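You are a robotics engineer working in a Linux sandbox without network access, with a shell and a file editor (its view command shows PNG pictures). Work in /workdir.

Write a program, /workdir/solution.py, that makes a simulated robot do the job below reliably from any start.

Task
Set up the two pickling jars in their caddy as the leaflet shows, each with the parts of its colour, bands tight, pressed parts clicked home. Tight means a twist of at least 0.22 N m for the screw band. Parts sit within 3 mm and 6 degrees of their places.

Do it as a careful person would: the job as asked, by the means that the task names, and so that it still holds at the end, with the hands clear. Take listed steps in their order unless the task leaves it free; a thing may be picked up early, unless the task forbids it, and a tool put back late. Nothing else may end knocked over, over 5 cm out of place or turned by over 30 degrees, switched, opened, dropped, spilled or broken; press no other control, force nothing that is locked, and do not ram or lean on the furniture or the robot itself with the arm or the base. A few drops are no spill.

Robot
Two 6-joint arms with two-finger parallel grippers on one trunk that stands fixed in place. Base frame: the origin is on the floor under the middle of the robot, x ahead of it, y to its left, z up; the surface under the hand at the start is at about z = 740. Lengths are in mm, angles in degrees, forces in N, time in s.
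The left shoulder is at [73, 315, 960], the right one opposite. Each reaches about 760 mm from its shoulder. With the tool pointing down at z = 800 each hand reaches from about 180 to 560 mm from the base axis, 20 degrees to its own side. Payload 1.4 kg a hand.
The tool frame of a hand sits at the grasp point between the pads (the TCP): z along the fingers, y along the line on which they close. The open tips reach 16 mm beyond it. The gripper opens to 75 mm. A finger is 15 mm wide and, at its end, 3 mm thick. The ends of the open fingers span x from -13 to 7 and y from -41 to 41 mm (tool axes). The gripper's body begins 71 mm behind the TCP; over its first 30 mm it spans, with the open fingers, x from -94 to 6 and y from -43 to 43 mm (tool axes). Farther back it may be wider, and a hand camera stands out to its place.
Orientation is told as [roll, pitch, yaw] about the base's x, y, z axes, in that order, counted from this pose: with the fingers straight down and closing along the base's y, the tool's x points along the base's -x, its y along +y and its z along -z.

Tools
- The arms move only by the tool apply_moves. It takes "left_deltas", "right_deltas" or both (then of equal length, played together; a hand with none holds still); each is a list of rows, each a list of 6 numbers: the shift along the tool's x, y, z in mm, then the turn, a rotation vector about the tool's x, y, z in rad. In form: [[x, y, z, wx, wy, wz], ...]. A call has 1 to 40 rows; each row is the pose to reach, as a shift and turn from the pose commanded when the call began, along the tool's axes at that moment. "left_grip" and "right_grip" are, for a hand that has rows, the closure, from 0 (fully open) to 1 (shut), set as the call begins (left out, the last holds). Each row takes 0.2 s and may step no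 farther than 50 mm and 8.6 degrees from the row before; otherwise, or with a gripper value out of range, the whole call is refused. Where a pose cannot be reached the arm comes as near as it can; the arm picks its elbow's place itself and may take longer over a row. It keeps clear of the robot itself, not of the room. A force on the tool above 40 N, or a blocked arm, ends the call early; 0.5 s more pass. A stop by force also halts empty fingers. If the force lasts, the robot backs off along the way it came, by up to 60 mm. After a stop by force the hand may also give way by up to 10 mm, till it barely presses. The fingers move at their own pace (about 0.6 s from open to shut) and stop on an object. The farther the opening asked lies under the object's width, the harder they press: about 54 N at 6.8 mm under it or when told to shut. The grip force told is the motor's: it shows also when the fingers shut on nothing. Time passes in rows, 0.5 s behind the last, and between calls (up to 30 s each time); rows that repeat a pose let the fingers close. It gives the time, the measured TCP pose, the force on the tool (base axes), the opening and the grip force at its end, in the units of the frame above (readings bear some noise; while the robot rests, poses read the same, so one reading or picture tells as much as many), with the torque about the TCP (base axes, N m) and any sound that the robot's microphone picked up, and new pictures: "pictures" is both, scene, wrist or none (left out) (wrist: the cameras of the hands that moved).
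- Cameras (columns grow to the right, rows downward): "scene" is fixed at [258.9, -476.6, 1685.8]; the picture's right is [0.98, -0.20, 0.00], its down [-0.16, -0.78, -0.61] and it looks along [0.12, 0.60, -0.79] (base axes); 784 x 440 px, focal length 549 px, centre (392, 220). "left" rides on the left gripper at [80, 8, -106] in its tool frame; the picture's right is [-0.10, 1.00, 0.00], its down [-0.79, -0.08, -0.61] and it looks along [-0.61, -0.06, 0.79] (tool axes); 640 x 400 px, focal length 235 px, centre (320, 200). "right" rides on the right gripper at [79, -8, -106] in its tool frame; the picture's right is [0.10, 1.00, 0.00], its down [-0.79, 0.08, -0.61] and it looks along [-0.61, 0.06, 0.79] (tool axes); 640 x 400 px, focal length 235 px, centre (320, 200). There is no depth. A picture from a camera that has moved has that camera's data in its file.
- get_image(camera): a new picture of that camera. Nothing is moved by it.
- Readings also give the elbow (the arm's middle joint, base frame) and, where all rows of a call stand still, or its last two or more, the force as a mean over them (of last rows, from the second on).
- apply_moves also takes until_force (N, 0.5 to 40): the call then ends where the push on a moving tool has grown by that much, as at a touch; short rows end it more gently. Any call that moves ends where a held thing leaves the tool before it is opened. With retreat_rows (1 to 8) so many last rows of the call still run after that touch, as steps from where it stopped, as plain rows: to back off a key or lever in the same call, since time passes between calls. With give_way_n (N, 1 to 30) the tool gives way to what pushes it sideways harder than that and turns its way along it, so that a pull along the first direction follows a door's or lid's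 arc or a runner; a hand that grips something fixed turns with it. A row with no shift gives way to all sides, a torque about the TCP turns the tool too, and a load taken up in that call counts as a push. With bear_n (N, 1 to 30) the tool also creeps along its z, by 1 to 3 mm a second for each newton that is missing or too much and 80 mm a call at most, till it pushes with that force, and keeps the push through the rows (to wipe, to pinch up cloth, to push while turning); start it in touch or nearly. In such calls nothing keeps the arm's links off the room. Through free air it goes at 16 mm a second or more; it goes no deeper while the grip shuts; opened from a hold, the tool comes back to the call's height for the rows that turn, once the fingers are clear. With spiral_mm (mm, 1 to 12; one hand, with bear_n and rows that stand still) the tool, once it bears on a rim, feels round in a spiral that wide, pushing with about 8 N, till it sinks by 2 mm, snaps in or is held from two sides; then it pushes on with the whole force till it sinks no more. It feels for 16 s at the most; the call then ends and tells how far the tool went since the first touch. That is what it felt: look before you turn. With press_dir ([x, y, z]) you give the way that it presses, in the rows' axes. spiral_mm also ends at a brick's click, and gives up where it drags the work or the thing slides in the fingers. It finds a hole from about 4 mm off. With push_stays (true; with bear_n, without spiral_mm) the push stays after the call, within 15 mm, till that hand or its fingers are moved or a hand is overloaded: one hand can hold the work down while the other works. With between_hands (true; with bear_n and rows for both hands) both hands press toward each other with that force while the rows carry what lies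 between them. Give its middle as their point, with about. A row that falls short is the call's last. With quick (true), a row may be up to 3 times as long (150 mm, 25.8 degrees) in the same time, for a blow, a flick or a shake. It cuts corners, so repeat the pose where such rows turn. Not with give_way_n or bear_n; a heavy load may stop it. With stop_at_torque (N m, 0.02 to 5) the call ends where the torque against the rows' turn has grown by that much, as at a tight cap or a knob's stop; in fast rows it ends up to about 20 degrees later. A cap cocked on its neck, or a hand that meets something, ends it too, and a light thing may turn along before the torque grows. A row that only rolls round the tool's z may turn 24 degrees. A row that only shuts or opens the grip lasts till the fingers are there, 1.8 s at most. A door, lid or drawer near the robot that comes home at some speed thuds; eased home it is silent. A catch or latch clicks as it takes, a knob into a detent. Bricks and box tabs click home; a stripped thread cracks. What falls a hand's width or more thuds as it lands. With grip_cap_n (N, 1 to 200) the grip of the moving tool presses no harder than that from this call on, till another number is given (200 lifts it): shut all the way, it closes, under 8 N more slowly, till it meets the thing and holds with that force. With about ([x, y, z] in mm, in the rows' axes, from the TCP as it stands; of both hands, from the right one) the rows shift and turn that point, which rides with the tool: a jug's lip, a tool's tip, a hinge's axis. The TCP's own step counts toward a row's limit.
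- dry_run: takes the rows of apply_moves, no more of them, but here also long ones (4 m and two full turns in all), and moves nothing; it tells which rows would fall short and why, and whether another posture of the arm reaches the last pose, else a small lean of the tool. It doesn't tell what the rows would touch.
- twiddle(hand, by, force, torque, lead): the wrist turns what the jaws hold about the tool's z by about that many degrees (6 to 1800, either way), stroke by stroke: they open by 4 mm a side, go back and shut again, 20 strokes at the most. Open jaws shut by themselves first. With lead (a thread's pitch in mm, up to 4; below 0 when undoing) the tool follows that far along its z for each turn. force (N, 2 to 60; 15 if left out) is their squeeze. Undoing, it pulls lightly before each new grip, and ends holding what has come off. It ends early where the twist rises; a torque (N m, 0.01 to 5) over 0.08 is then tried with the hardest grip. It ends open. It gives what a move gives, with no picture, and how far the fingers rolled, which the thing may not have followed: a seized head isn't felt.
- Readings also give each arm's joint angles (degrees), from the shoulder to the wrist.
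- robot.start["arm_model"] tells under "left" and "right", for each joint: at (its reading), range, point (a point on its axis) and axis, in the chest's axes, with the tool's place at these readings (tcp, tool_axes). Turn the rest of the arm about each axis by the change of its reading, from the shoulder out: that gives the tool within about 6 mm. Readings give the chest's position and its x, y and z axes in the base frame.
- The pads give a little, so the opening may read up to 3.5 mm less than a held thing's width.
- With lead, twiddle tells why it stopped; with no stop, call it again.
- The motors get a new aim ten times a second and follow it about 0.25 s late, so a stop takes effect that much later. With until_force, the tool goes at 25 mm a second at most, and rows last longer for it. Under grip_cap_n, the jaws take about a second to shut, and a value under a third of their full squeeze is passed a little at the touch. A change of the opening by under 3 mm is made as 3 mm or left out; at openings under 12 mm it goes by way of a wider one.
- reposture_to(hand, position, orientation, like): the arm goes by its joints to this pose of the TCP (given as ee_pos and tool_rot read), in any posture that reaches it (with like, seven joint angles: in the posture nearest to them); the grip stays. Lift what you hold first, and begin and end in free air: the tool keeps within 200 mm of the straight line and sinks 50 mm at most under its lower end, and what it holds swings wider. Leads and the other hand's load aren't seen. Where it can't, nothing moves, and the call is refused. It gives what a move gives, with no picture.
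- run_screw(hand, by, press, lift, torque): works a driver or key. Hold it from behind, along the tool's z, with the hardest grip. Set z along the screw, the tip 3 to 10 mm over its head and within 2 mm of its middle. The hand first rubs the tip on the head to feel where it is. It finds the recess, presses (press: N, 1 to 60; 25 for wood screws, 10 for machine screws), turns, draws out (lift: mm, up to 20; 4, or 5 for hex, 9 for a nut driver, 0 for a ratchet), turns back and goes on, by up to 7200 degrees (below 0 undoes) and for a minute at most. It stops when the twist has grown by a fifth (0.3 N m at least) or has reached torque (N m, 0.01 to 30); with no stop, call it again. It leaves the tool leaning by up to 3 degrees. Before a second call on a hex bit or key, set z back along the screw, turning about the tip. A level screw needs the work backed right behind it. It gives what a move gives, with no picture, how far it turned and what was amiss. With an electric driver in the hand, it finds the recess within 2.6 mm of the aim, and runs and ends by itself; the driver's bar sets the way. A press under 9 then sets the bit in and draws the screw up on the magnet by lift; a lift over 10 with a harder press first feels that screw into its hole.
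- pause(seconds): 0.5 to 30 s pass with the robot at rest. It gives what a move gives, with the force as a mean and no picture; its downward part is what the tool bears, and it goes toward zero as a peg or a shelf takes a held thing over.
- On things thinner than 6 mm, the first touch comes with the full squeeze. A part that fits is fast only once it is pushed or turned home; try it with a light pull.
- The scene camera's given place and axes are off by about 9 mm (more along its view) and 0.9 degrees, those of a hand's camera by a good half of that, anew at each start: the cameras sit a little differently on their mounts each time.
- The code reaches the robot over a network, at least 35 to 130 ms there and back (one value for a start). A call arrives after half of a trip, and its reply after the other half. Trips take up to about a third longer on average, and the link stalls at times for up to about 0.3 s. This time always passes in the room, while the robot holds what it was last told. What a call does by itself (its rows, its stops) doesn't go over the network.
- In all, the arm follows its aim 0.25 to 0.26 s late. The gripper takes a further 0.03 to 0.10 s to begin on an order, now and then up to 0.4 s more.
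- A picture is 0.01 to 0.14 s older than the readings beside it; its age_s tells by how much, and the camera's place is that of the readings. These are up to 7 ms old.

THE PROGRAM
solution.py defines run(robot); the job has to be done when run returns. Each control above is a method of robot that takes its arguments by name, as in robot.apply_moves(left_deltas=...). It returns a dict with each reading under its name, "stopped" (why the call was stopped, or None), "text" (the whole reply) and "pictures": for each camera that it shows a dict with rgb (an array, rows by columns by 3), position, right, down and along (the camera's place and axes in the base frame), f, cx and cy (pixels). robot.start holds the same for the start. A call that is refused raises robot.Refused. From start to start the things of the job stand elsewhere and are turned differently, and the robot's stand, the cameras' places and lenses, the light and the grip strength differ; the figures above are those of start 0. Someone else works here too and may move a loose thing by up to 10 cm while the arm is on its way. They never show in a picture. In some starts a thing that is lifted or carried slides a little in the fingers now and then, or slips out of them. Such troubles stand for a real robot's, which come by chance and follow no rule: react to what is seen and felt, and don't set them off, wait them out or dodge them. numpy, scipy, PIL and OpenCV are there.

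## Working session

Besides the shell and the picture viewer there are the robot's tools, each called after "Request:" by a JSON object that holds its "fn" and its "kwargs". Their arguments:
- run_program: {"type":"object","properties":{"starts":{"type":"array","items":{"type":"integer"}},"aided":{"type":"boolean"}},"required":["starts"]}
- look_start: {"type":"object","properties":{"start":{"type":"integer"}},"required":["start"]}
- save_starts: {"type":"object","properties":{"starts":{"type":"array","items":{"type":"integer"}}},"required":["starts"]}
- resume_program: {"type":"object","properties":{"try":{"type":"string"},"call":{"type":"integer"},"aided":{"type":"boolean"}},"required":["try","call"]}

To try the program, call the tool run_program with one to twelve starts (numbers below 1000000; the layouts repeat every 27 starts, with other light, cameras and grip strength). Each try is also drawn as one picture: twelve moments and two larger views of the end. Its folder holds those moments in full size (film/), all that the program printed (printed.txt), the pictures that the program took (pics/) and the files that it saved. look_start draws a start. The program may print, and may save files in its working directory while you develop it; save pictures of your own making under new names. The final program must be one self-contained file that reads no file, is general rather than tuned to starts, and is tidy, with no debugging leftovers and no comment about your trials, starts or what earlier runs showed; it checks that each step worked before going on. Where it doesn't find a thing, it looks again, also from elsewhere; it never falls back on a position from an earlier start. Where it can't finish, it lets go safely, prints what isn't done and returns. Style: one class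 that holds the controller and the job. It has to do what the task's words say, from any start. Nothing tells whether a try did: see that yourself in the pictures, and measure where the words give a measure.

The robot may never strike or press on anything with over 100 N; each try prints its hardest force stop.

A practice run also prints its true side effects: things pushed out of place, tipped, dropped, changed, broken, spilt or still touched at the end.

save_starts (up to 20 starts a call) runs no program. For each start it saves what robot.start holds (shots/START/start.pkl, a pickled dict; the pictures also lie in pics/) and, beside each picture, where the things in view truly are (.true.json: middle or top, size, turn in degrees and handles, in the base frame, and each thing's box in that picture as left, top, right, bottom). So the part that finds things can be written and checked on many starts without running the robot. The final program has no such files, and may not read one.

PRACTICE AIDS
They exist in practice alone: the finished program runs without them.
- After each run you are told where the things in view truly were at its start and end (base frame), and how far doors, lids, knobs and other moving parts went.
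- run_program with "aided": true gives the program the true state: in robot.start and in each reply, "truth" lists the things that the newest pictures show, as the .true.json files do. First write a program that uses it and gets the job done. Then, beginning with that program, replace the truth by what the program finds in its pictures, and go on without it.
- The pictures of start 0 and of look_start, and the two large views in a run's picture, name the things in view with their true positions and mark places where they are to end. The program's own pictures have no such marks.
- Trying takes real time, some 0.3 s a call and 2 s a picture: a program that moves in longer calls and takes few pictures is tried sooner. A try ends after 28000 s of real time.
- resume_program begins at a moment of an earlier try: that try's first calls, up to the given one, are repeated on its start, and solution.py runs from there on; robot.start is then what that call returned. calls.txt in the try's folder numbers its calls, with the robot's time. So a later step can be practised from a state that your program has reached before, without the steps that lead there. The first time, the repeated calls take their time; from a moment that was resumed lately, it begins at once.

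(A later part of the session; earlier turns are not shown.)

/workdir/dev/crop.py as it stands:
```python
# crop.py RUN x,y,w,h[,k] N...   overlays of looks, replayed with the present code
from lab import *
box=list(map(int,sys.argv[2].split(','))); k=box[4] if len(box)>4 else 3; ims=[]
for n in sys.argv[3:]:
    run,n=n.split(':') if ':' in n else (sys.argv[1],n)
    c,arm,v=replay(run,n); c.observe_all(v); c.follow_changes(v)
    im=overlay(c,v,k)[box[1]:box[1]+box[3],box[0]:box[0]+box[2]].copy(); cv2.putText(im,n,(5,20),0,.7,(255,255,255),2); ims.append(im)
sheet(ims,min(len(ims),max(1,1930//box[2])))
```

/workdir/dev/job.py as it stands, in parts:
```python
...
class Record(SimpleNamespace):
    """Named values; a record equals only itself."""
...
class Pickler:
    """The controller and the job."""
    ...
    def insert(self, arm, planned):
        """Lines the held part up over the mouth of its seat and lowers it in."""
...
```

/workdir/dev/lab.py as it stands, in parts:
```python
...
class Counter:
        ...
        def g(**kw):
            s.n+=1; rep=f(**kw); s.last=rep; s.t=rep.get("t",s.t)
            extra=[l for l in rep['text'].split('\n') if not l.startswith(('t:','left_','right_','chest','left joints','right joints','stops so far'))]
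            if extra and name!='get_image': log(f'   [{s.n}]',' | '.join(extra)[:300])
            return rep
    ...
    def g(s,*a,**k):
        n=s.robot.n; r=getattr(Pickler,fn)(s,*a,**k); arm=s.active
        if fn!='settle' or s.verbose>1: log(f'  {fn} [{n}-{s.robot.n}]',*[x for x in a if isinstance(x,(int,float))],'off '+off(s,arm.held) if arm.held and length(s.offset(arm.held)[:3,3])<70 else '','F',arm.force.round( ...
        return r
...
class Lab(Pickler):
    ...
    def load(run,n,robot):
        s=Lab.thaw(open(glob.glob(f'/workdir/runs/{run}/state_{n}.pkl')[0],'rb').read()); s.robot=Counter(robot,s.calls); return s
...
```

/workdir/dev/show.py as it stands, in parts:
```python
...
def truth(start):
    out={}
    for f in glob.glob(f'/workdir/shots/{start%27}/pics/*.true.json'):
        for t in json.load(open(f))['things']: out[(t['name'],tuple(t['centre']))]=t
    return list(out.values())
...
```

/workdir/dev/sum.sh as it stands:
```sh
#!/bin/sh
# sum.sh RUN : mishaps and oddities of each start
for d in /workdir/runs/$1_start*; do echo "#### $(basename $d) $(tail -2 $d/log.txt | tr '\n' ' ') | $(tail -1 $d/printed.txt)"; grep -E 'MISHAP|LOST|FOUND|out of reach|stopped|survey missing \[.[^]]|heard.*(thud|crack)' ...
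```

Request:
{"fn": "run_program", "kwargs": {"starts": [1,2,3,6,7,19,25,13]}}

```text
start 1: the program ran to its end; ended at 1419 s after 902 calls; force stops 0; side effects: none; picture: runs/024_start1/film.png
truly, at the start (base frame, mm): jar caddy middle [489.0, -55.0, 757.0], turned -91.0 degrees; cabbage jar middle [516.0, 129.0, 791.0], turned -62.0 degrees; pickle weight middle [460.0, 234.0, 754.0], turned -146.0 degrees; purple jar lid middle [489.0, 443.0, 749.0], turned 54.0 degrees; float bell middle [475.0, 293.0, 755.0], turned 176.0 degrees; carrot jar middle [610.0, 31.0, 791.0], turned -142.0 degrees; pickle weight middle [577.0, -259.0, 754.0], turned 134.0 degrees; orange jar lid middle [338.0, -234.0, 749.0], turned -21.0 degrees; float bell middle [459.0, -345.0, 755.0], turned -65.0 degrees; wooden tamper middle [332.0, -117.0, 803.0], turned -62.0 degrees; screw band middle [302.0, 265.0, 747.0], turned 84.0 degrees; purple grommet middle [358.0, 141.0, 748.0], turned 173.0 degrees; purple airlock middle [676.0, 209.0, 756.0], turned -32.0 degrees; purple dust cap middle [462.0, 352.0, 747.0], turned -103.0 degrees; screw band middle [345.0, -34.0, 747.0], turned 78.0 degrees; orange grommet middle [638.0, -360.0, 748.0], turned 116.0 degrees
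truly, at the end (base frame, mm): jar caddy middle [489.0, -55.0, 757.0], turned -91.0 degrees; cabbage jar middle [491.0, 13.0, 801.0], turned -93.0 degrees; purple jar lid middle [490.0, 13.0, 856.0], turned -11.0 degrees; carrot jar middle [488.0, -123.0, 801.0], turned -93.0 degrees; pickle weight middle [488.0, -122.0, 837.0], turned 160.0 degrees; orange jar lid middle [487.0, -123.0, 856.0], turned -11.0 degrees; float bell middle [486.0, -122.0, 901.0], turned -39.0 degrees; wooden tamper middle [490.0, -56.0, 802.0], turned -35.0 degrees; screw band middle [491.0, 13.0, 849.0], turned -89.0 degrees; purple grommet middle [490.0, 13.0, 866.0], turned 149.0 degrees; purple airlock middle [676.0, 209.0, 756.0], turned -32.0 degrees; screw band middle [488.0, -123.0, 849.0], turned -34.0 degrees; orange grommet middle [487.0, -123.0, 866.0], turned 140.0 degrees; orange airlock middle [487.0, -123.0, 890.0], turned -137.0 degrees; orange dust cap middle [487.0, -123.0, 916.0], turned 87.0 degrees; tamper rest middle [331.0, -118.0, 755.0], turned -62.0 degrees
orange jar: its seat isn't where it was
purple airlock: it isn't seen where it was
purple airlock: it isn't seen where it was
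purple airlock: there is no way to take it there
purple airlock: there is no way to take it there
purple airlock: there is no way to take it there
purple airlock: there is no way to take it there
purple airlock: there is no way to take it there
purple airlock: there is no way to take it there
purple airlock: there is no way to take it there
purple airlock: there is no way to take it there
purple airlock: there is no way to take it there
purple airlock: there is no way to take it there
purple airlock: there is no way to take it there
purple airlock: there is no way to take it there
tamper: it isn't seen where it was
tamper: it isn't seen where it was
tamper: it isn't seen where it was
tamper: it isn't seen where it was
tamper: it isn't seen where it was
tamper: it isn't seen where it was
tamper: a pose is out of reach
tamper: its seat isn't where it was
tamper: it isn't seen where it was
tamper: it isn't seen where it was
tamper: it isn't seen where it was
tamper: it isn't seen where it was
tamper: it isn't seen where it was
Not done: purple airlock, purple bell, purple cap, tamper

start 2: the program ran to its end; ended at 713 s after 529 calls; force stops 0; side effects: none; picture: runs/024_start2/film.png
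truly, at the start (base frame, mm): jar caddy middle [463.0, 207.0, 757.0], turned -99.0 degrees; cabbage jar middle [421.0, 447.0, 791.0], turned -80.0 degrees; pickle weight middle [362.0, 2.0, 754.0], turned -130.0 degrees; purple jar lid middle [412.0, 571.0, 749.0], turned -94.0 degrees; float bell middle [351.0, 300.0, 755.0], turned -178.0 degrees; carrot jar middle [415.0, -209.0, 791.0], turned -11.0 degrees; pickle weight middle [484.0, -35.0, 754.0], turned 10.0 degrees; orange jar lid middle [283.0, -63.0, 749.0], turned 29.0 degrees; float bell middle [319.0, -166.0, 755.0], turned -76.0 degrees; wooden tamper middle [277.0, 221.0, 803.0], turned -127.0 degrees; screw band middle [291.0, 461.0, 747.0], turned -133.0 degrees; purple grommet middle [292.0, 587.0, 748.0], turned -18.0 degrees; purple airlock middle [516.0, 410.0, 756.0], turned 39.0 degrees; purple dust cap middle [645.0, 543.0, 747.0], turned -110.0 degrees; screw band middle [371.0, -98.0, 747.0], turned 5.0 degrees; orange grommet middle [545.0, -22.0, 748.0], turned 89.0 degrees
truly, at the end (base frame, mm): jar caddy middle [463.0, 207.0, 757.0], turned -99.0 degrees; cabbage jar middle [471.0, 461.0, 769.0], turned -76.0 degrees; pickle weight middle [362.0, 2.0, 754.0], turned -130.0 degrees; purple jar lid middle [412.0, 571.0, 749.0], turned -94.0 degrees; float bell middle [351.0, 300.0, 755.0], turned -178.0 degrees; carrot jar middle [255.0, 134.0, 769.0], turned -90.0 degrees; pickle weight middle [484.0, -35.0, 754.0], turned 10.0 degrees; orange jar lid middle [283.0, -63.0, 749.0], turned 29.0 degrees; float bell middle [319.0, -166.0, 755.0], turned -76.0 degrees; wooden tamper middle [266.0, 263.0, 803.0], turned -141.0 degrees; screw band middle [291.0, 461.0, 747.0],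 turned -133.0 degrees; purple grommet middle [292.0, 587.0, 748.0], turned -18.0 degrees; purple dust cap middle [645.0, 543.0, 747.0], turned -110.0 degrees; screw band middle [371.0, -98.0, 747.0], turned 5.0 degrees; orange grommet middle [545.0, -22.0, 748.0], turned 89.0 degrees; orange airlock middle [609.0, -89.0, 756.0], turned -76.0 degrees
purple jar: the fingers missed it
purple jar: the fingers missed it
purple jar: the fingers missed it
purple jar: the fingers missed it
purple jar: the fingers missed it
purple jar: the fingers missed it
purple jar: the fingers missed it
purple jar: the fingers missed it
purple jar: the fingers missed it
purple jar: the fingers missed it
purple jar: the fingers missed it
purple jar: the fingers missed it
purple jar: the fingers missed it
purple jar: the fingers missed it
orange jar: the fingers missed it
orange jar: the fingers missed it
orange jar: the fingers missed it
orange jar: the fingers missed it
orange jar: the fingers missed it
orange jar: the fingers missed it
orange jar: the fingers missed it
orange jar: the fingers missed it
orange jar: the fingers missed it
orange jar: the fingers missed it
orange jar: the fingers missed it
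orange jar: the fingers missed it
orange jar: the fingers missed it
tamper: it isn't seen where it was
tamper: it isn't seen where it was
tamper: it isn't seen where it was
tamper: it isn't seen where it was
tamper: it isn't seen where it was
tamper: it isn't seen where it was
tamper: it isn't seen where it was
tamper: it isn't seen where it was
tamper: it isn't seen where it was
tamper: it isn't seen where it was
tamper: it isn't seen where it was
tamper: it isn't seen where it was
tamper: it isn't seen where it was
tamper: it isn't seen where it was
Not done: purple jar, orange jar, orange weight, purple weight, purple lid, orange lid, orange band, purple band, purple grommet, orange grommet, purple airlock, orange airlock, purple bell, orange bell, purple cap, orange cap, tamper

start 3: the program ran to its end; ended at 1159 s after 726 calls; force stops 0; side effects: none; picture: runs/024_start3/film.png
truly, at the start (base frame, mm): jar caddy middle [555.0, -200.0, 757.0], turned -90.0 degrees; cabbage jar middle [496.0, 116.0, 791.0], turned 149.0 degrees; pickle weight middle [557.0, 5.0, 754.0], turned 159.0 degrees; purple jar lid middle [488.0, 230.0, 749.0], turned -119.0 degrees; float bell middle [432.0, -79.0, 755.0], turned -91.0 degrees; carrot jar middle [620.0, -420.0, 791.0], turned -74.0 degrees; pickle weight middle [398.0, -507.0, 754.0], turned -116.0 degrees; orange jar lid middle [413.0, -356.0, 749.0], turned -177.0 degrees; float bell middle [643.0, -203.0, 755.0], turned -13.0 degrees; wooden tamper middle [389.0, -171.0, 803.0], turned -106.0 degrees; screw band middle [591.0, 196.0, 747.0], turned 9.0 degrees; purple grommet middle [696.0, -164.0, 748.0], turned 91.0 degrees; purple airlock middle [571.0, 300.0, 756.0], turned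 170.0 degrees; purple dust cap middle [738.0, 175.0, 747.0], turned -50.0 degrees; screw band middle [504.0, -618.0, 747.0], turned 43.0 degrees; orange grommet middle [389.0, -270.0, 748.0], turned -15.0 degrees
truly, at the end (base frame, mm): jar caddy middle [518.0, -329.0, 757.0], turned -82.0 degrees; cabbage jar middle [508.0, -261.0, 801.0], turned -81.0 degrees; pickle weight middle [506.0, -262.0, 837.0], turned 167.0 degrees; purple jar lid middle [508.0, -262.0, 856.0], turned 171.0 degrees; float bell middle [507.0, -262.0, 901.0], turned -114.0 degrees; carrot jar middle [527.0, -396.0, 801.0], turned -81.0 degrees; pickle weight middle [527.0, -395.0, 837.0], turned -63.0 degrees; orange jar lid middle [384.0, -5.0, 749.0], turned -130.0 degrees; float bell middle [643.0, -203.0, 755.0], turned -13.0 degrees; wooden tamper middle [517.0, -329.0, 802.0], turned -111.0 degrees; screw band middle [508.0, -261.0, 849.0], turned -137.0 degrees; purple grommet middle [508.0, -262.0, 866.0], turned 101.0 degrees; purple airlock middle [508.0, -262.0, 890.0], turned 129.0 degrees; screw band middle [504.0, -618.0, 747.0], turned 43.0 degrees; orange grommet middle [389.0, -270.0, 748.0], turned -15.0 degrees; orange airlock middle [437.0, -475.0, 757.0], turned -140.0 degrees
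orange lid: it isn't seen where it was
orange lid: its seat isn't where it was
orange lid: its seat isn't where it was
orange lid: its seat isn't where it was
orange lid: its seat isn't where it was
orange lid: its seat isn't where it was
orange lid: its seat isn't where it was
orange lid: its seat isn't where it was
orange lid: its seat isn't where it was
orange lid: its seat isn't where it was
orange lid: its seat isn't where it was
orange lid: its seat isn't where it was
orange lid: its seat isn't where it was
orange lid: its seat isn't where it was
purple cap: there is no way to take it there
purple cap: there is no way to take it there
purple cap: there is no way to take it there
purple cap: there is no way to take it there
purple cap: there is no way to take it there
purple cap: there is no way to take it there
purple cap: there is no way to take it there
purple cap: there is no way to take it there
purple cap: there is no way to take it there
purple cap: there is no way to take it there
purple cap: there is no way to take it there
purple cap: there is no way to take it there
purple cap: there is no way to take it there
purple cap: there is no way to take it there
Not done: orange lid, orange band, orange grommet, orange airlock, orange bell, purple cap, orange cap

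start 6: the program ran to its end; ended at 2523 s after 1071 calls; force stops 0; side effects: kraut purple grommet is still touched; picture: runs/024_start6/film.png
truly, at the start (base frame, mm): jar caddy middle [552.0, -206.0, 757.0], turned 118.0 degrees; cabbage jar middle [608.0, 4.0, 791.0], turned 102.0 degrees; pickle weight middle [446.0, -27.0, 754.0], turned -85.0 degrees; purple jar lid middle [371.0, 17.0, 749.0], turned 172.0 degrees; float bell middle [329.0, 98.0, 755.0], turned -151.0 degrees; carrot jar middle [468.0, -406.0, 791.0], turned 73.0 degrees; pickle weight middle [371.0, -126.0, 754.0], turned 157.0 degrees; orange jar lid middle [375.0, -502.0, 749.0], turned 160.0 degrees; float bell middle [290.0, -360.0, 755.0], turned 150.0 degrees; wooden tamper middle [355.0, -199.0, 803.0], turned -90.0 degrees; screw band middle [650.0, 99.0, 747.0], turned -8.0 degrees; purple grommet middle [362.0, 195.0, 748.0], turned 53.0 degrees; purple airlock middle [456.0, 115.0, 756.0], turned 161.0 degrees; purple dust cap middle [526.0, 206.0, 747.0], turned 111.0 degrees; screw band middle [360.0, -333.0, 747.0], turned -169.0 degrees; orange grommet middle [344.0, -408.0, 748.0], turned 100.0 degrees
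truly, at the end (base frame, mm): jar caddy middle [551.0, -206.0, 757.0], turned 118.0 degrees; cabbage jar middle [583.0, -267.0, 801.0], turned 115.0 degrees; pickle weight middle [518.0, -146.0, 837.0], turned -102.0 degrees; purple jar lid middle [583.0, -266.0, 856.0], turned 115.0 degrees; float bell middle [329.0, 98.0, 755.0], turned -151.0 degrees; carrot jar middle [519.0, -147.0, 801.0], turned 118.0 degrees; pickle weight middle [582.0, -268.0, 837.0], turned 92.0 degrees; orange jar lid middle [518.0, -147.0, 856.0], turned -159.0 degrees; float bell middle [290.0, -360.0, 755.0], turned 150.0 degrees; wooden tamper middle [355.0, -199.0, 803.0], turned -90.0 degrees; screw band middle [519.0, -147.0, 849.0], turned -152.0 degrees; purple grommet middle [235.0, -395.0, 980.0], turned 152.0 degrees; screw band middle [583.0, -267.0, 849.0], turned 106.0 degrees; orange grommet middle [344.0, -408.0, 748.0], turned 100.0 degrees; orange airlock middle [481.0, -563.0, 756.0], turned -100.0 degrees; orange dust cap middle [643.0, -598.0, 747.0], turned -148.0 degrees
orange band: stopped in row 14 (right hand): the held thing left the tool; the commanded pose is now the measured one
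orange band: it can't be found
orange band: it can't be found
orange band: it can't be found
orange band: it can't be found
orange band: it can't be found
orange band: it can't be found
orange band: it can't be found
orange band: it can't be found
orange band: it can't be found
orange band: it can't be found
orange band: it can't be found
purple grommet: stopped in row 11 (right hand): the held thing left the tool; the commanded pose is now the measured one
purple grommet: it isn't seen where it was
purple grommet: it isn't seen where it was
purple grommet: it isn't seen where it was
purple grommet: it isn't seen where it was
purple grommet: stopped in row 15 (left hand): the held thing left the tool; the commanded pose is now the measured one
purple grommet: a pose is out of reach
purple grommet: it isn't seen where it was
purple grommet: it isn't seen where it was
purple grommet: it isn't seen where it was
purple grommet: it isn't seen where it was
purple grommet: it isn't seen where it was
purple grommet: it isn't seen where it was
purple grommet: it isn't seen where it was
purple grommet: it isn't seen where it was
purple grommet: it isn't seen where it was
purple grommet: it isn't seen where it was
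Not done: orange band, purple grommet, orange grommet, purple airlock, orange airlock, orange bell, purple bell, purple cap, orange cap, tamper

start 7: the program ran to its end; ended at 1129 s after 1021 calls; force stops 0; side effects: kraut tamper is still touched; picture: runs/024_start7/film.png
truly, at the start (base frame, mm): jar caddy middle [435.0, -173.0, 757.0], turned 92.0 degrees; cabbage jar middle [572.0, 184.0, 791.0], turned -51.0 degrees; pickle weight middle [582.0, -59.0, 754.0], turned -40.0 degrees; purple jar lid middle [673.0, 79.0, 749.0], turned -39.0 degrees; float bell middle [315.0, 113.0, 755.0], turned -176.0 degrees; carrot jar middle [570.0, -408.0, 791.0], turned -179.0 degrees; pickle weight middle [386.0, 7.0, 754.0], turned -12.0 degrees; orange jar lid middle [419.0, -374.0, 749.0], turned -178.0 degrees; float bell middle [504.0, -368.0, 755.0], turned -173.0 degrees; wooden tamper middle [320.0, -331.0, 803.0], turned -67.0 degrees; screw band middle [271.0, -208.0, 747.0], turned -110.0 degrees; purple grommet middle [516.0, 28.0, 748.0], turned 13.0 degrees; purple airlock middle [573.0, -306.0, 756.0], turned -162.0 degrees; purple dust cap middle [315.0, -86.0, 747.0], turned -144.0 degrees; screw band middle [437.0, -590.0, 747.0], turned -130.0 degrees; orange grommet middle [260.0, -346.0, 748.0], turned 75.0 degrees
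truly, at the end (base frame, mm): jar caddy middle [436.0, -173.0, 757.0], turned 92.0 degrees; cabbage jar middle [439.0, -241.0, 801.0], turned 93.0 degrees; pickle weight middle [431.0, -503.0, 754.0], turned -127.0 degrees; purple jar lid middle [673.0, 79.0, 749.0], turned -39.0 degrees; carrot jar middle [434.0, -104.0, 801.0], turned 92.0 degrees; pickle weight middle [373.0, -548.0, 754.0], turned -102.0 degrees; orange jar lid middle [419.0, -374.0, 749.0], turned -178.0 degrees; float bell middle [504.0, -368.0, 755.0], turned -173.0 degrees; wooden tamper middle [222.0, -390.0, 955.0], turned -81.0 degrees; screw band middle [271.0, -208.0, 747.0], turned -110.0 degrees; purple grommet middle [516.0, 28.0, 748.0], turned 13.0 degrees; purple airlock middle [573.0, -306.0, 756.0], turned -162.0 degrees; purple dust cap middle [315.0, -86.0, 747.0], turned -144.0 degrees; screw band middle [437.0, -590.0, 747.0], turned -130.0 degrees; orange grommet middle [260.0, -346.0, 748.0], turned 75.0 degrees; orange airlock middle [356.0, -461.0, 756.0], turned -125.0 degrees
purple weight: it isn't seen where it was
purple weight: its seat isn't where it was
purple weight: it isn't seen where it was
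purple weight: it isn't seen where it was
purple weight: it isn't seen where it was
purple weight: it isn't seen where it was
purple weight: it isn't seen where it was
purple weight: it isn't seen where it was
purple weight: it isn't seen where it was
purple weight: it isn't seen where it was
purple weight: it isn't seen where it was
purple weight: it isn't seen where it was
purple weight: it isn't seen where it was
purple weight: it isn't seen where it was
orange weight: it doesn't go in
orange weight: it doesn't go in
orange weight: it doesn't go in
orange weight: it isn't seen where it was
orange weight: it isn't seen where it was
orange weight: it isn't seen where it was
orange weight: it isn't seen where it was
orange weight: it isn't seen where it was
orange weight: it isn't seen where it was
orange weight: it isn't seen where it was
orange weight: it isn't seen where it was
orange weight: it isn't seen where it was
orange weight: it isn't seen where it was
orange weight: it isn't seen where it was
tamper: it doesn't go in
tamper: it isn't seen where it was
tamper: it doesn't go in
tamper: it isn't seen where it was
tamper: it isn't seen where it was
tamper: it isn't seen where it was
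tamper: it isn't seen where it was
tamper: it isn't seen where it was
tamper: it isn't seen where it was
tamper: it isn't seen where it was
tamper: it isn't seen where it was
tamper: it isn't seen where it was
tamper: it isn't seen where it was
tamper: it isn't seen where it was
tamper: it isn't seen where it was
tamper: it isn't seen where it was
tamper: it isn't seen where it was
tamper: it isn't seen where it was
Not done: purple weight, orange weight, purple lid, orange lid, orange band, purple band, purple grommet, orange grommet, purple airlock, orange airlock, orange bell, purple bell, purple cap, orange cap, tamper

start 19: the program ran to its end; ended at 2626 s after 2053 calls; force stops 0; side effects: kraut purple lock is still touched; picture: runs/024_start19/film.png
truly, at the start (base frame, mm): jar caddy middle [381.0, -28.0, 757.0], turned -176.0 degrees; cabbage jar middle [490.0, 102.0, 791.0], turned 85.0 degrees; pickle weight middle [283.0, 214.0, 754.0], turned 82.0 degrees; purple jar lid middle [571.0, -117.0, 749.0], turned -161.0 degrees; float bell middle [257.0, 94.0, 755.0], turned -49.0 degrees; carrot jar middle [481.0, -164.0, 791.0], turned 134.0 degrees; pickle weight middle [531.0, -286.0, 754.0], turned -83.0 degrees; orange jar lid middle [601.0, -507.0, 749.0], turned -61.0 degrees; float bell middle [434.0, -513.0, 755.0], turned -15.0 degrees; wooden tamper middle [383.0, -156.0, 803.0], turned -115.0 degrees; screw band middle [382.0, 93.0, 747.0], turned -42.0 degrees; purple grommet middle [394.0, 307.0, 748.0], turned 142.0 degrees; purple airlock middle [593.0, 151.0, 756.0], turned 8.0 degrees; purple dust cap middle [395.0, 188.0, 747.0], turned 120.0 degrees; screw band middle [280.0, -187.0, 747.0], turned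 -63.0 degrees; orange grommet middle [570.0, -337.0, 748.0], turned -99.0 degrees
truly, at the end (base frame, mm): jar caddy middle [381.0, -27.0, 757.0], turned -176.0 degrees; cabbage jar middle [449.0, -23.0, 801.0], turned -176.0 degrees; pickle weight middle [448.0, -24.0, 837.0], turned 55.0 degrees; purple jar lid middle [449.0, -24.0, 856.0], turned -146.0 degrees; float bell middle [257.0, 94.0, 755.0], turned -49.0 degrees; carrot jar middle [313.0, -31.0, 801.0], turned -179.0 degrees; pickle weight middle [313.0, -31.0, 837.0], turned -34.0 degrees; orange jar lid middle [313.0, -31.0, 856.0], turned 18.0 degrees; float bell middle [434.0, -513.0, 755.0], turned -15.0 degrees; wooden tamper middle [383.0, -156.0, 803.0], turned -115.0 degrees; screw band middle [449.0, -23.0, 849.0], turned -133.0 degrees; purple grommet middle [449.0, -24.0, 866.0], turned 73.0 degrees; purple airlock middle [244.0, 400.0, 975.0], turned 32.0 degrees; purple dust cap middle [395.0, 188.0, 747.0], turned 120.0 degrees; screw band middle [313.0, -31.0, 849.0], turned -170.0 degrees; orange airlock middle [326.0, -304.0, 756.0], turned 126.0 degrees
orange band: it doesn't go in
orange band: it doesn't go in
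orange band: it doesn't go in
orange band: it doesn't go in
orange band: it doesn't go in
orange band: it doesn't go in
orange band: it doesn't go in
orange band: it doesn't go in
orange band: it doesn't go in
purple grommet: things stand otherwise than planned
orange grommet: it doesn't go in
orange grommet: the fingers missed it
orange grommet: things stand otherwise than planned
orange grommet: the fingers missed it
orange grommet: it doesn't go in
orange grommet: things stand otherwise than planned
purple airlock: it doesn't go in
purple airlock: it doesn't go in
purple airlock: it doesn't go in
purple airlock: it doesn't go in
purple airlock: it doesn't go in
purple airlock: it doesn't go in
purple airlock: it doesn't go in
purple airlock: it doesn't go in
purple airlock: it doesn't go in
purple airlock: it doesn't go in
purple airlock: it doesn't go in
purple airlock: it doesn't go in
purple airlock: it doesn't go in
purple airlock: it isn't seen where it was
purple airlock: it isn't seen where it was
purple airlock: it isn't seen where it was
purple airlock: it isn't seen where it was
purple airlock: it isn't seen where it was
Not done: orange grommet, purple airlock, orange airlock, orange bell, purple bell, purple cap, orange cap, tamper

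start 25: the program ran to its end; ended at 1293 s after 869 calls; force stops 0; side effects: none; picture: runs/024_start25/film.png
truly, at the start (base frame, mm): jar caddy middle [588.0, -54.0, 757.0], turned -95.0 degrees; cabbage jar middle [645.0, 143.0, 791.0], turned -94.0 degrees; pickle weight middle [540.0, 166.0, 754.0], turned 122.0 degrees; purple jar lid middle [429.0, -23.0, 749.0], turned -179.0 degrees; float bell middle [470.0, 117.0, 755.0], turned 136.0 degrees; carrot jar middle [660.0, -254.0, 791.0], turned -175.0 degrees; pickle weight middle [388.0, -412.0, 754.0], turned -150.0 degrees; orange jar lid middle [414.0, -253.0, 749.0], turned -170.0 degrees; float bell middle [548.0, -269.0, 755.0], turned 89.0 degrees; wooden tamper middle [414.0, -109.0, 803.0], turned -122.0 degrees; screw band middle [472.0, 346.0, 747.0], turned 150.0 degrees; purple grommet middle [412.0, 49.0, 748.0], turned 30.0 degrees; purple airlock middle [425.0, 215.0, 756.0], turned -82.0 degrees; screw band middle [762.0, -394.0, 747.0], turned -127.0 degrees; orange grommet middle [543.0, -399.0, 748.0], turned 10.0 degrees; orange airlock middle [517.0, -329.0, 756.0], turned -15.0 degrees
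truly, at the end (base frame, mm): jar caddy middle [587.0, -53.0, 757.0], turned -94.0 degrees; cabbage jar middle [591.0, 15.0, 801.0], turned -94.0 degrees; pickle weight middle [589.0, 15.0, 837.0], turned 85.0 degrees; purple jar lid middle [591.0, 16.0, 856.0], turned -177.0 degrees; float bell middle [593.0, 14.0, 901.0], turned 126.0 degrees; carrot jar middle [583.0, -121.0, 801.0], turned -95.0 degrees; pickle weight middle [583.0, -121.0, 837.0], turned -111.0 degrees; orange jar lid middle [583.0, -121.0, 856.0], turned -157.0 degrees; float bell middle [548.0, -269.0, 755.0], turned 89.0 degrees; wooden tamper middle [586.0, -54.0, 802.0], turned -141.0 degrees; screw band middle [591.0, 15.0, 849.0], turned 6.0 degrees; purple grommet middle [591.0, 16.0, 866.0], turned 47.0 degrees; purple airlock middle [591.0, 16.0, 890.0], turned 132.0 degrees; screw band middle [762.0, -394.0, 747.0], turned -127.0 degrees; orange grommet middle [543.0, -399.0, 748.0], turned 10.0 degrees; orange airlock middle [517.0, -329.0, 756.0], turned -15.0 degrees
purple lid: stopped in row 5 (left hand): the held thing left the tool; the commanded pose is now the measured one
orange lid: it isn't seen where it was
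orange lid: a pose is out of reach
purple band: a pose is out of reach
purple band: a pose is out of reach
orange band: there is no way to take it there
orange band: there is no way to take it there
orange band: there is no way to take it there
orange band: there is no way to take it there
orange band: there is no way to take it there
orange band: there is no way to take it there
orange band: there is no way to take it there
orange band: there is no way to take it there
orange band: there is no way to take it there
orange band: there is no way to take it there
orange band: there is no way to take it there
orange band: there is no way to take it there
orange band: there is no way to take it there
orange band: there is no way to take it there
purple grommet: stopped in row 12 (left hand): the arm was blocked (hand on something outside); the commanded pose is now the measured one
purple airlock: stopped in row 5 (left hand): the arm was blocked; the commanded pose is now the measured one
purple cap: there is no way to take it there
purple cap: there is no way to take it there
purple cap: there is no way to take it there
purple cap: there is no way to take it there
purple cap: there is no way to take it there
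purple cap: there is no way to take it there
purple cap: there is no way to take it there
purple cap: there is no way to take it there
purple cap: there is no way to take it there
purple cap: there is no way to take it there
purple cap: there is no way to take it there
purple cap: there is no way to take it there
purple cap: there is no way to take it there
purple cap: there is no way to take it there
Not done: orange band, orange grommet, orange airlock, orange bell, purple cap, orange cap

start 13: the program ran to its end; ended at 1123 s after 729 calls; force stops 0; side effects: none; picture: runs/024_start13/film.png
truly, at the start (base frame, mm): jar caddy middle [513.0, -92.0, 757.0], turned -99.0 degrees; cabbage jar middle [500.0, 143.0, 791.0], turned -162.0 degrees; pickle weight middle [332.0, -57.0, 754.0], turned 8.0 degrees; purple jar lid middle [383.0, 378.0, 749.0], turned 95.0 degrees; float bell middle [379.0, 100.0, 755.0], turned -144.0 degrees; carrot jar middle [366.0, -224.0, 791.0], turned 46.0 degrees; pickle weight middle [374.0, 6.0, 754.0], turned 0.0 degrees; orange jar lid middle [418.0, -324.0, 749.0], turned -114.0 degrees; float bell middle [631.0, -377.0, 755.0], turned 99.0 degrees; wooden tamper middle [349.0, -126.0, 803.0], turned -115.0 degrees; screw band middle [335.0, 205.0, 747.0], turned 165.0 degrees; purple grommet middle [606.0, 159.0, 748.0], turned -23.0 degrees; purple airlock middle [580.0, 343.0, 756.0], turned -175.0 degrees; purple dust cap middle [408.0, 300.0, 747.0], turned 18.0 degrees; screw band middle [667.0, -97.0, 747.0], turned 14.0 degrees; orange grommet middle [665.0, -257.0, 748.0], turned 47.0 degrees
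truly, at the end (base frame, mm): jar caddy middle [513.0, -93.0, 757.0], turned -99.0 degrees; cabbage jar middle [524.0, -25.0, 801.0], turned -99.0 degrees; pickle weight middle [503.0, -160.0, 837.0], turned 15.0 degrees; purple jar lid middle [523.0, -25.0, 856.0], turned 40.0 degrees; float bell middle [523.0, -24.0, 901.0], turned -155.0 degrees; carrot jar middle [502.0, -160.0, 801.0], turned -99.0 degrees; pickle weight middle [523.0, -26.0, 837.0], turned -10.0 degrees; orange jar lid middle [502.0, -160.0, 856.0], turned -107.0 degrees; float bell middle [631.0, -377.0, 755.0], turned 99.0 degrees; wooden tamper middle [513.0, -92.0, 802.0], turned -139.0 degrees; screw band middle [524.0, -25.0, 849.0], turned 46.0 degrees; purple grommet middle [523.0, -25.0, 866.0], turned -50.0 degrees; purple airlock middle [523.0, -25.0, 890.0], turned 138.0 degrees; purple dust cap middle [523.0, -25.0, 916.0], turned -8.0 degrees; screw band middle [667.0, -97.0, 747.0], turned 14.0 degrees; orange grommet middle [665.0, -257.0, 748.0], turned 47.0 degrees
orange band: there is no way to take it there
orange band: there is no way to take it there
orange band: there is no way to take it there
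orange band: there is no way to take it there
orange band: there is no way to take it there
orange band: there is no way to take it there
orange band: there is no way to take it there
orange band: there is no way to take it there
orange band: there is no way to take it there
orange band: there is no way to take it there
orange band: there is no way to take it there
orange band: there is no way to take it there
orange band: there is no way to take it there
orange band: there is no way to take it there
purple airlock: a pose is out of reach
Not done: orange band, orange grommet, orange airlock, orange bell, orange cap
```

```bash
cd /workdir
python - <<'E'
import sys; sys.path.insert(0,'/workdir/dev')
from lab import *
for s in range(27):
    T=truth(s); R=sorted([(min(np.hypot(t['centre'][0]-60,t['centre'][1]-y) for y in(300,-300)),t['name'],t['centre'][:2]) for t in T],reverse=True)
    cad=[t for t in T if 'caddy' in t['name']][0]
    print(s,len(T),'caddy',cad['centre'][:2],cad['yaw'],[(round(r),n.split()[-1],[int(x) for x in c]) for r,n,c in R if r>600],'minx',min(t['centre'][0] for t in T))
c=Pickler(Record(start=pickle.load(open('shots/1/start.pkl','rb')))); g=c.arms[0].geometry; print(g.tcp-g.points[5]); print(pickle.load(open('shots/1/start.pkl','rb'))['arm_model']['left']['range'])
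E
```

```text
0 16 caddy [471.0, 171.0] -91.0 [(650, 'jar', [686, 474])] minx 274.0
1 16 caddy [489.0, -55.0] -91.0 [(623, 'airlock', [676, 209]), (612, 'jar', [610, 31])] minx 302.0
2 16 caddy [463.0, 207.0] -99.0 [(633, 'cap', [645, 543])] minx 277.0
3 16 caddy [555.0, -200.0] -90.0 [(689, 'cap', [738, 175]), (650, 'grommet', [696, -164])] minx 389.0
4 16 caddy [453.0, 7.0] -83.0 [] minx 259.0
5 16 caddy [444.0, -77.0] -95.0 [(604, 'band', [660, 235])] minx 256.0
6 16 caddy [552.0, -206.0] 118.0 [(623, 'band', [650, 99]), (623, 'jar', [608, 4])] minx 290.0
7 16 caddy [435.0, -173.0] 92.0 [(652, 'lid', [673, 79])] minx 260.0
8 16 caddy [497.0, 253.0] -89.0 [(669, 'grommet', [683, -55]), (669, 'band', [673, 569]), (603, 'bell', [631, 105])] minx 327.0
9 16 caddy [448.0, -148.0] -95.0 [(608, 'weight', [637, 107]), (608, 'bell', [603, -26])] minx 281.0
10 16 caddy [367.0, 165.0] 84.0 [] minx 191.0
11 16 caddy [499.0, -99.0] -89.0 [] minx 291.0
12 16 caddy [425.0, -129.0] -91.0 [] minx 207.0
13 16 caddy [513.0, -92.0] -99.0 [(640, 'band', [667, -97]), (607, 'grommet', [665, -257])] minx 332.0
14 16 caddy [502.0, 201.0] -88.0 [(662, 'jar', [672, -48]), (600, 'band', [641, -149])] minx 318.0
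15 16 caddy [552.0, -143.0] -104.0 [(698, 'band', [732, 113])] minx 313.0
16 16 caddy [463.0, -242.0] -83.0 [] minx 251.0
17 16 caddy [453.0, -54.0] -90.0 [(604, 'cap', [657, 210])] minx 279.0
18 16 caddy [472.0, -146.0] -94.0 [(638, 'bell', [681, 152]), (625, 'jar', [629, -42])] minx 304.0
19 16 caddy [381.0, -28.0] -176.0 [] minx 257.0
20 16 caddy [463.0, -40.0] 89.0 [] minx 281.0
21 16 caddy [444.0, -70.0] 96.0 [] minx 248.0
22 16 caddy [505.0, -100.0] -90.0 [] minx 288.0
23 16 caddy [545.0, -111.0] -85.0 [(646, 'jar', [690, 156])] minx 311.0
24 16 caddy [519.0, -241.0] -98.0 [(664, 'jar', [691, 93]), (663, 'lid', [686, -518]), (614, 'bell', [639, -96])] minx 308.0
25 16 caddy [588.0, -54.0] -95.0 [(708, 'band', [762, -394]), (606, 'jar', [645, 143]), (602, 'jar', [660, -254])] minx 388.0
26 16 caddy [556.0, -194.0] -91.0 [(699, 'lid', [650, -674]), (681, 'bell', [710, -96]), (659, 'bell', [712, -203]), (607, 'band', [591, -6])] minx 356.0
[ -44.02   -0.02 -166.28]
[[-148.0, 173.0], [-88.0, 118.0], [0.0, 0.0], [2.0, 175.0], [-88.0, 88.0], [2.0, 178.0], [-118.0, 118.0]]
```

```bash
cd /workdir; for d in runs/024_start*; do echo $d $(grep -m1 '^==' $d/log.txt) '|' $(tail -2 $d/log.txt | tr '\n' ' ') looks $(ls $d/look_* | wc -l); done; dev/sum.sh 024 150 14 | grep -v 'no way to take' | cut -c1-170 | head -120
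```

```text
runs/024_start1 == p.jar at call 28 t 58.9 real 70937 | == end at call 902 t 1418.8 real 72649 cpu 155.331119253 looks 173
runs/024_start13 == p.jar at call 28 t 62.1 real 70968 | == end at call 729 t 1123.0 real 72250 cpu 103.363520789 looks 135
runs/024_start19 == p.jar at call 28 t 62.8 real 70939 | == end at call 2053 t 2625.9 real 75038 cpu 145.433442911 looks 320
runs/024_start2 == p.jar at call 28 t 57.4 real 70938 | == end at call 529 t 712.6 real 71552 cpu 69.959712885 looks 103
runs/024_start25 == p.jar at call 28 t 59.1 real 70969 | == end at call 869 t 1292.8 real 72354 cpu 115.731518284 looks 138
runs/024_start3 == o.jar at call 28 t 58.8 real 70936 | == end at call 726 t 1159.2 real 72100 cpu 119.411808344 looks 141
runs/024_start6 == p.jar at call 28 t 62.8 real 70969 | == end at call 1071 t 2523.2 real 72924 cpu 149.878256675 looks 316
runs/024_start7 == p.jar at call 28 t 61.2 real 70971 | == end at call 1021 t 1128.5 real 72234 cpu 124.760596386 looks 220
#### 024_start1 == end at call 902 t 1418.8 real 72649 cpu 155.331119253  | Not done: purple airlock, purple bell, purple cap, tamper
survey missing []
MISHAP [80] o.jar: its seat isn't where it was ['g', 'insert']
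   [308] stopped in row 4 (left hand): the torque grew by the amount asked
   [396] stopped in row 25 (right hand): the torque grew by the amount asked
MISHAP [593] p.airlock: it isn't seen where it was ['pick', 'sight']
  look 599 FOUND p.airlock [715. 190. 756.]
MISHAP [603] p.airlock: it isn't seen where it was ['pick', 'sight']
  look 609 FOUND p.airlock [827. 178. 756.]
#### 024_start13 == end at call 729 t 1123.0 real 72250 cpu 103.363520789  | Not done: orange band, orange grommet, orange airlock, orange bell, orange cap
survey missing []
   [296] stopped in row 37 (right hand): the torque grew by the amount asked
   [309] stopped in row 2 (right hand): the torque grew by the amount asked
#### 024_start19 == end at call 2053 t 2625.9 real 75038 cpu 145.433442911  | Not done: orange grommet, purple airlock, orange airlock, orange bell, purple bell, purple c
survey missing []
   [281] stopped in row 25 (right hand): the torque grew by the amount asked
MISHAP [354] o.band: it doesn't go in ['g', 'insert']
MISHAP [399] o.band: it doesn't go in ['g', 'insert']
MISHAP [441] o.band: it doesn't go in ['g', 'insert']
MISHAP [484] o.band: it doesn't go in ['g', 'insert']
MISHAP [536] o.band: it doesn't go in ['g', 'insert']
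MISHAP [587] o.band: it doesn't go in ['g', 'insert']
MISHAP [634] o.band: it doesn't go in ['g', 'insert']
MISHAP [678] o.band: it doesn't go in ['g', 'insert']
MISHAP [726] o.band: it doesn't go in ['g', 'insert']
   [789] stopped in row 23 (right hand): the torque grew by the amount asked
MISHAP [802] p.grommet: things stand otherwise than planned ['pick']
MISHAP [908] o.grommet: it doesn't go in ['g', 'insert']
#### 024_start2 == end at call 529 t 712.6 real 71552 cpu 69.959712885  | Not done: purple jar, orange jar, orange weight, purple weight, purple lid, orange lid, orange b
survey missing []
MISHAP [40] p.jar: the fingers missed it ['pick', 'g', 'close_on']
MISHAP [53] p.jar: the fingers missed it ['pick', 'g', 'close_on']
MISHAP [65] p.jar: the fingers missed it ['pick', 'g', 'close_on']
MISHAP [77] p.jar: the fingers missed it ['pick', 'g', 'close_on']
MISHAP [91] p.jar: the fingers missed it ['pick', 'g', 'close_on']
MISHAP [103] p.jar: the fingers missed it ['pick', 'g', 'close_on']
MISHAP [118] p.jar: the fingers missed it ['pick', 'g', 'close_on']
MISHAP [131] p.jar: the fingers missed it ['pick', 'g', 'close_on']
MISHAP [143] p.jar: the fingers missed it ['pick', 'g', 'close_on']
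MISHAP [155] p.jar: the fingers missed it ['pick', 'g', 'close_on']
MISHAP [170] p.jar: the fingers missed it ['pick', 'g', 'close_on']
MISHAP [183] p.jar: the fingers missed it ['pick', 'g', 'close_on']
MISHAP [195] p.jar: the fingers missed it ['pick', 'g', 'close_on']
#### 024_start25 == end at call 869 t 1292.8 real 72354 cpu 115.731518284  | Not done: orange band, orange grommet, orange airlock, orange bell, purple cap, orange cap
survey missing []
   [232] stopped in row 5 (left hand): the held thing left the tool
MISHAP [232] p.lid: stopped in row 5 (left hand): the held thing left the tool ['lift', 'glide', 'glide', 'follow', 'send']
  look 239 FOUND p.lid [444. -17. 740.]
  look 275 LOST o.lid [ 433. -249.  740.]
MISHAP [276] o.lid: it isn't seen where it was ['pick', 'sight']
  look 282 FOUND o.lid [ 504. -182.  740.]
MISHAP [345] o.lid: a pose is out of reach ['g', 'leave', 'glide', 'glide']
MISHAP [380] p.band: a pose is out of reach ['g', 'tighten', 'g', 'close_on', 'g', 'settle', 'glide', 'glide']
MISHAP [443] p.band: a pose is out of reach ['g', 'tighten', 'g', 'close_on', 'g', 'settle', 'glide', 'glide']
   [474] stopped in row 33 (left hand): the torque grew by the amount asked
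   [487] stopped in row 2 (left hand): the torque grew by the amount asked
#### 024_start3 == end at call 726 t 1159.2 real 72100 cpu 119.411808344  | Not done: orange lid, orange band, orange grommet, orange airlock, orange bell, purple cap, or
survey missing []
MISHAP [208] o.lid: it isn't seen where it was ['pick', 'sight']
  look 214 FOUND o.lid [ 419. -351.  740.]
  look 217 LOST .caddy [ 556. -193.  740.]
MISHAP [228] o.lid: its seat isn't where it was ['g', 'insert']
MISHAP [232] o.lid: its seat isn't where it was ['g', 'insert']
MISHAP [236] o.lid: its seat isn't where it was ['g', 'insert']
MISHAP [240] o.lid: its seat isn't where it was ['g', 'insert']
MISHAP [244] o.lid: its seat isn't where it was ['g', 'insert']
MISHAP [248] o.lid: its seat isn't where it was ['g', 'insert']
MISHAP [252] o.lid: its seat isn't where it was ['g', 'insert']
MISHAP [256] o.lid: its seat isn't where it was ['g', 'insert']
MISHAP [260] o.lid: its seat isn't where it was ['g', 'insert']
MISHAP [264] o.lid: its seat isn't where it was ['g', 'insert']
#### 024_start6 == end at call 1071 t 2523.2 real 72924 cpu 149.878256675  | Not done: orange band, purple grommet, orange grommet, purple airlock, orange airlock, orange
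survey missing []
   [323] stopped in row 39 (right hand): the torque grew by the amount asked
   [428] stopped in row 26 (right hand): the torque grew by the amount asked
   [448] stopped in row 14 (right hand): the held thing left the tool
MISHAP [448] o.band: stopped in row 14 (right hand): the held thing left the tool ['g', 'insert', 'travel', 'follow', 'send']
MISHAP [483] o.band: it can't be found []
MISHAP [520] o.band: it can't be found []
MISHAP [555] o.band: it can't be found []
MISHAP [592] o.band: it can't be found []
MISHAP [627] o.band: it can't be found []
MISHAP [664] o.band: it can't be found []
MISHAP [699] o.band: it can't be found []
MISHAP [736] o.band: it can't be found []
MISHAP [771] o.band: it can't be found []
#### 024_start7 == end at call 1021 t 1128.5 real 72234 cpu 124.760596386  | Not done: purple weight, orange weight, purple lid, orange lid, orange band, purple band, pur
survey missing []
MISHAP [152] p.weight: it isn't seen where it was ['lift', 'sight']
MISHAP [156] p.weight: its seat isn't where it was ['g', 'insert']
MISHAP [161] p.weight: it isn't seen where it was ['g', 'insert', 'sight']
MISHAP [166] p.weight: it isn't seen where it was ['g', 'insert', 'sight']
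MISHAP [171] p.weight: it isn't seen where it was ['g', 'insert', 'sight']
MISHAP [176] p.weight: it isn't seen where it was ['g', 'insert', 'sight']
MISHAP [181] p.weight: it isn't seen where it was ['g', 'insert', 'sight']
MISHAP [186] p.weight: it isn't seen where it was ['g', 'insert', 'sight']
MISHAP [191] p.weight: it isn't seen where it was ['g', 'insert', 'sight']
MISHAP [196] p.weight: it isn't seen where it was ['g', 'insert', 'sight']
MISHAP [201] p.weight: it isn't seen where it was ['g', 'insert', 'sight']
MISHAP [206] p.weight: it isn't seen where it was ['g', 'insert', 'sight']
MISHAP [211] p.weight: it isn't seen where it was ['g', 'insert', 'sight']
```

```bash
cd /workdir; sed -n 2,14p runs/024_start2/log.txt | cut -c1-200; grep -h close_on runs/024_start{1,3,6,7,13,19,25}/log.txt | grep -v MISHAP | awk '{print $NF}' | tr '\n' ' ' | fold -w 220; echo; grep -h -A3 'MISHAP.*o.jar' runs/024_start2/log.txt | head -12 | cut -c1-200; python dev/crop.py 024_start2 560,300,800,600,3 34 47
```

```text
== p.jar at call 28 t 57.4 real 70938
 plan p.jar left cost 0.0 [421. 449. 845.] yaw 7 lean -10 -> seat [472. 274. 855.] yaw -9 lean -10 (0.1s)
   look 31: p.jar(250,0.86,0.41)
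   look 34: p.jar(285,0.87,0.43)
MISHAP [40] p.jar: the fingers missed it ['pick', 'g', 'close_on']
  recover [40-44]  F [-0.4 -0.2 -0.8] Mz 0.01 w 71.2
== p.jar at call 44 t 87.2 real 70959
 plan p.jar left cost 0.0 [419. 448. 845.] yaw 9 lean -10 -> seat [472. 274. 855.] yaw -9 lean -10 (0.1s)
   look 47: p.jar(249,0.86,0.46)
   look 49: p.jar(286,0.83,0.39)
MISHAP [53] p.jar: the fingers missed it ['pick', 'g', 'close_on']
  recover [53-57]  F [ 0.4  0.1 -0.4] Mz -0.02 w 71.8
== p.jar at call 57 t 101.0 real 70974
49.5 49.5 12.9 12.9 21.4 22.6 56.6 56.9 56.6 56.2 56.9 56.9 56.9 56.6 55.8 56.9 56.6 16.0 20.3 20.3 17.2 17.9 31.2 32.0 20.7 38.2 21.1 48.2 48.8 50.3 13.0 12.9 23.0 22.4 22.4 56.8 56.8 55.5 56.8 56.7 55.4 16.9 21.7 30.9 
32.2 32.0 20.7 21.1 49.9 49.5 12.8 13.2 22.9 22.7 57.2 55.7 56.8 57.0 56.1 56.5 56.5 56.3 57.0 56.5 55.7 57.2 18.3 17.4 18.5 18.0 16.9 49.5 52.7 49.3 12.9 12.9 21.1 50.0 49.8 13.0 13.0 22.8 21.8 55.5 57.0 57.0 55.5 57.0 
15.8 21.2 20.8 20.5 31.0 32.2 31.2 31.0 21.0 38.2 21.0 49.4 48.4 13.0 13.0 23.0 22.4 55.6 56.8 57.0 55.4 56.8 55.9 56.8 56.9 55.4 56.8 16.6 17.5 23.3 22.9 22.3 22.0 22.7 21.6 21.7 31.0 49.2 48.5 49.5 13.0 12.8 22.2 21.5 
23.0 55.5 57.2 56.5 56.2 56.5 57.5 56.8 15.8 31.8 32.0 20.5 21.0 
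MISHAP [251] o.jar: the fingers missed it ['pick', 'g', 'close_on']
  recover [251-255]  F [ 0.3  0.1 -0.8] Mz -0.02 w 70.5
== o.jar at call 255 t 384.8 real 71287
 plan o.jar left cost 0.4 [437.  22. 845.] yaw -11 lean -10 -> seat [452. 142. 855.] yaw -69 lean -10 (0.1s)
--
MISHAP [266] o.jar: the fingers missed it ['pick', 'g', 'close_on']
  recover [266-270]  F [ 0.6 -1.6 -0.1] Mz 0.01 w 70.2
== o.jar at call 270 t 400.7 real 71301
 plan o.jar left cost 0.4 [437.  22. 845.] yaw -11 lean -10 -> seat [452. 142. 855.] yaw -69 lean -10 (0.1s)
--
MISHAP [279] o.jar: the fingers missed it ['pick', 'g', 'close_on']
  recover [279-283]  F [ 0.1 -0.9 -0.4] Mz 0.01 w 70.0
```

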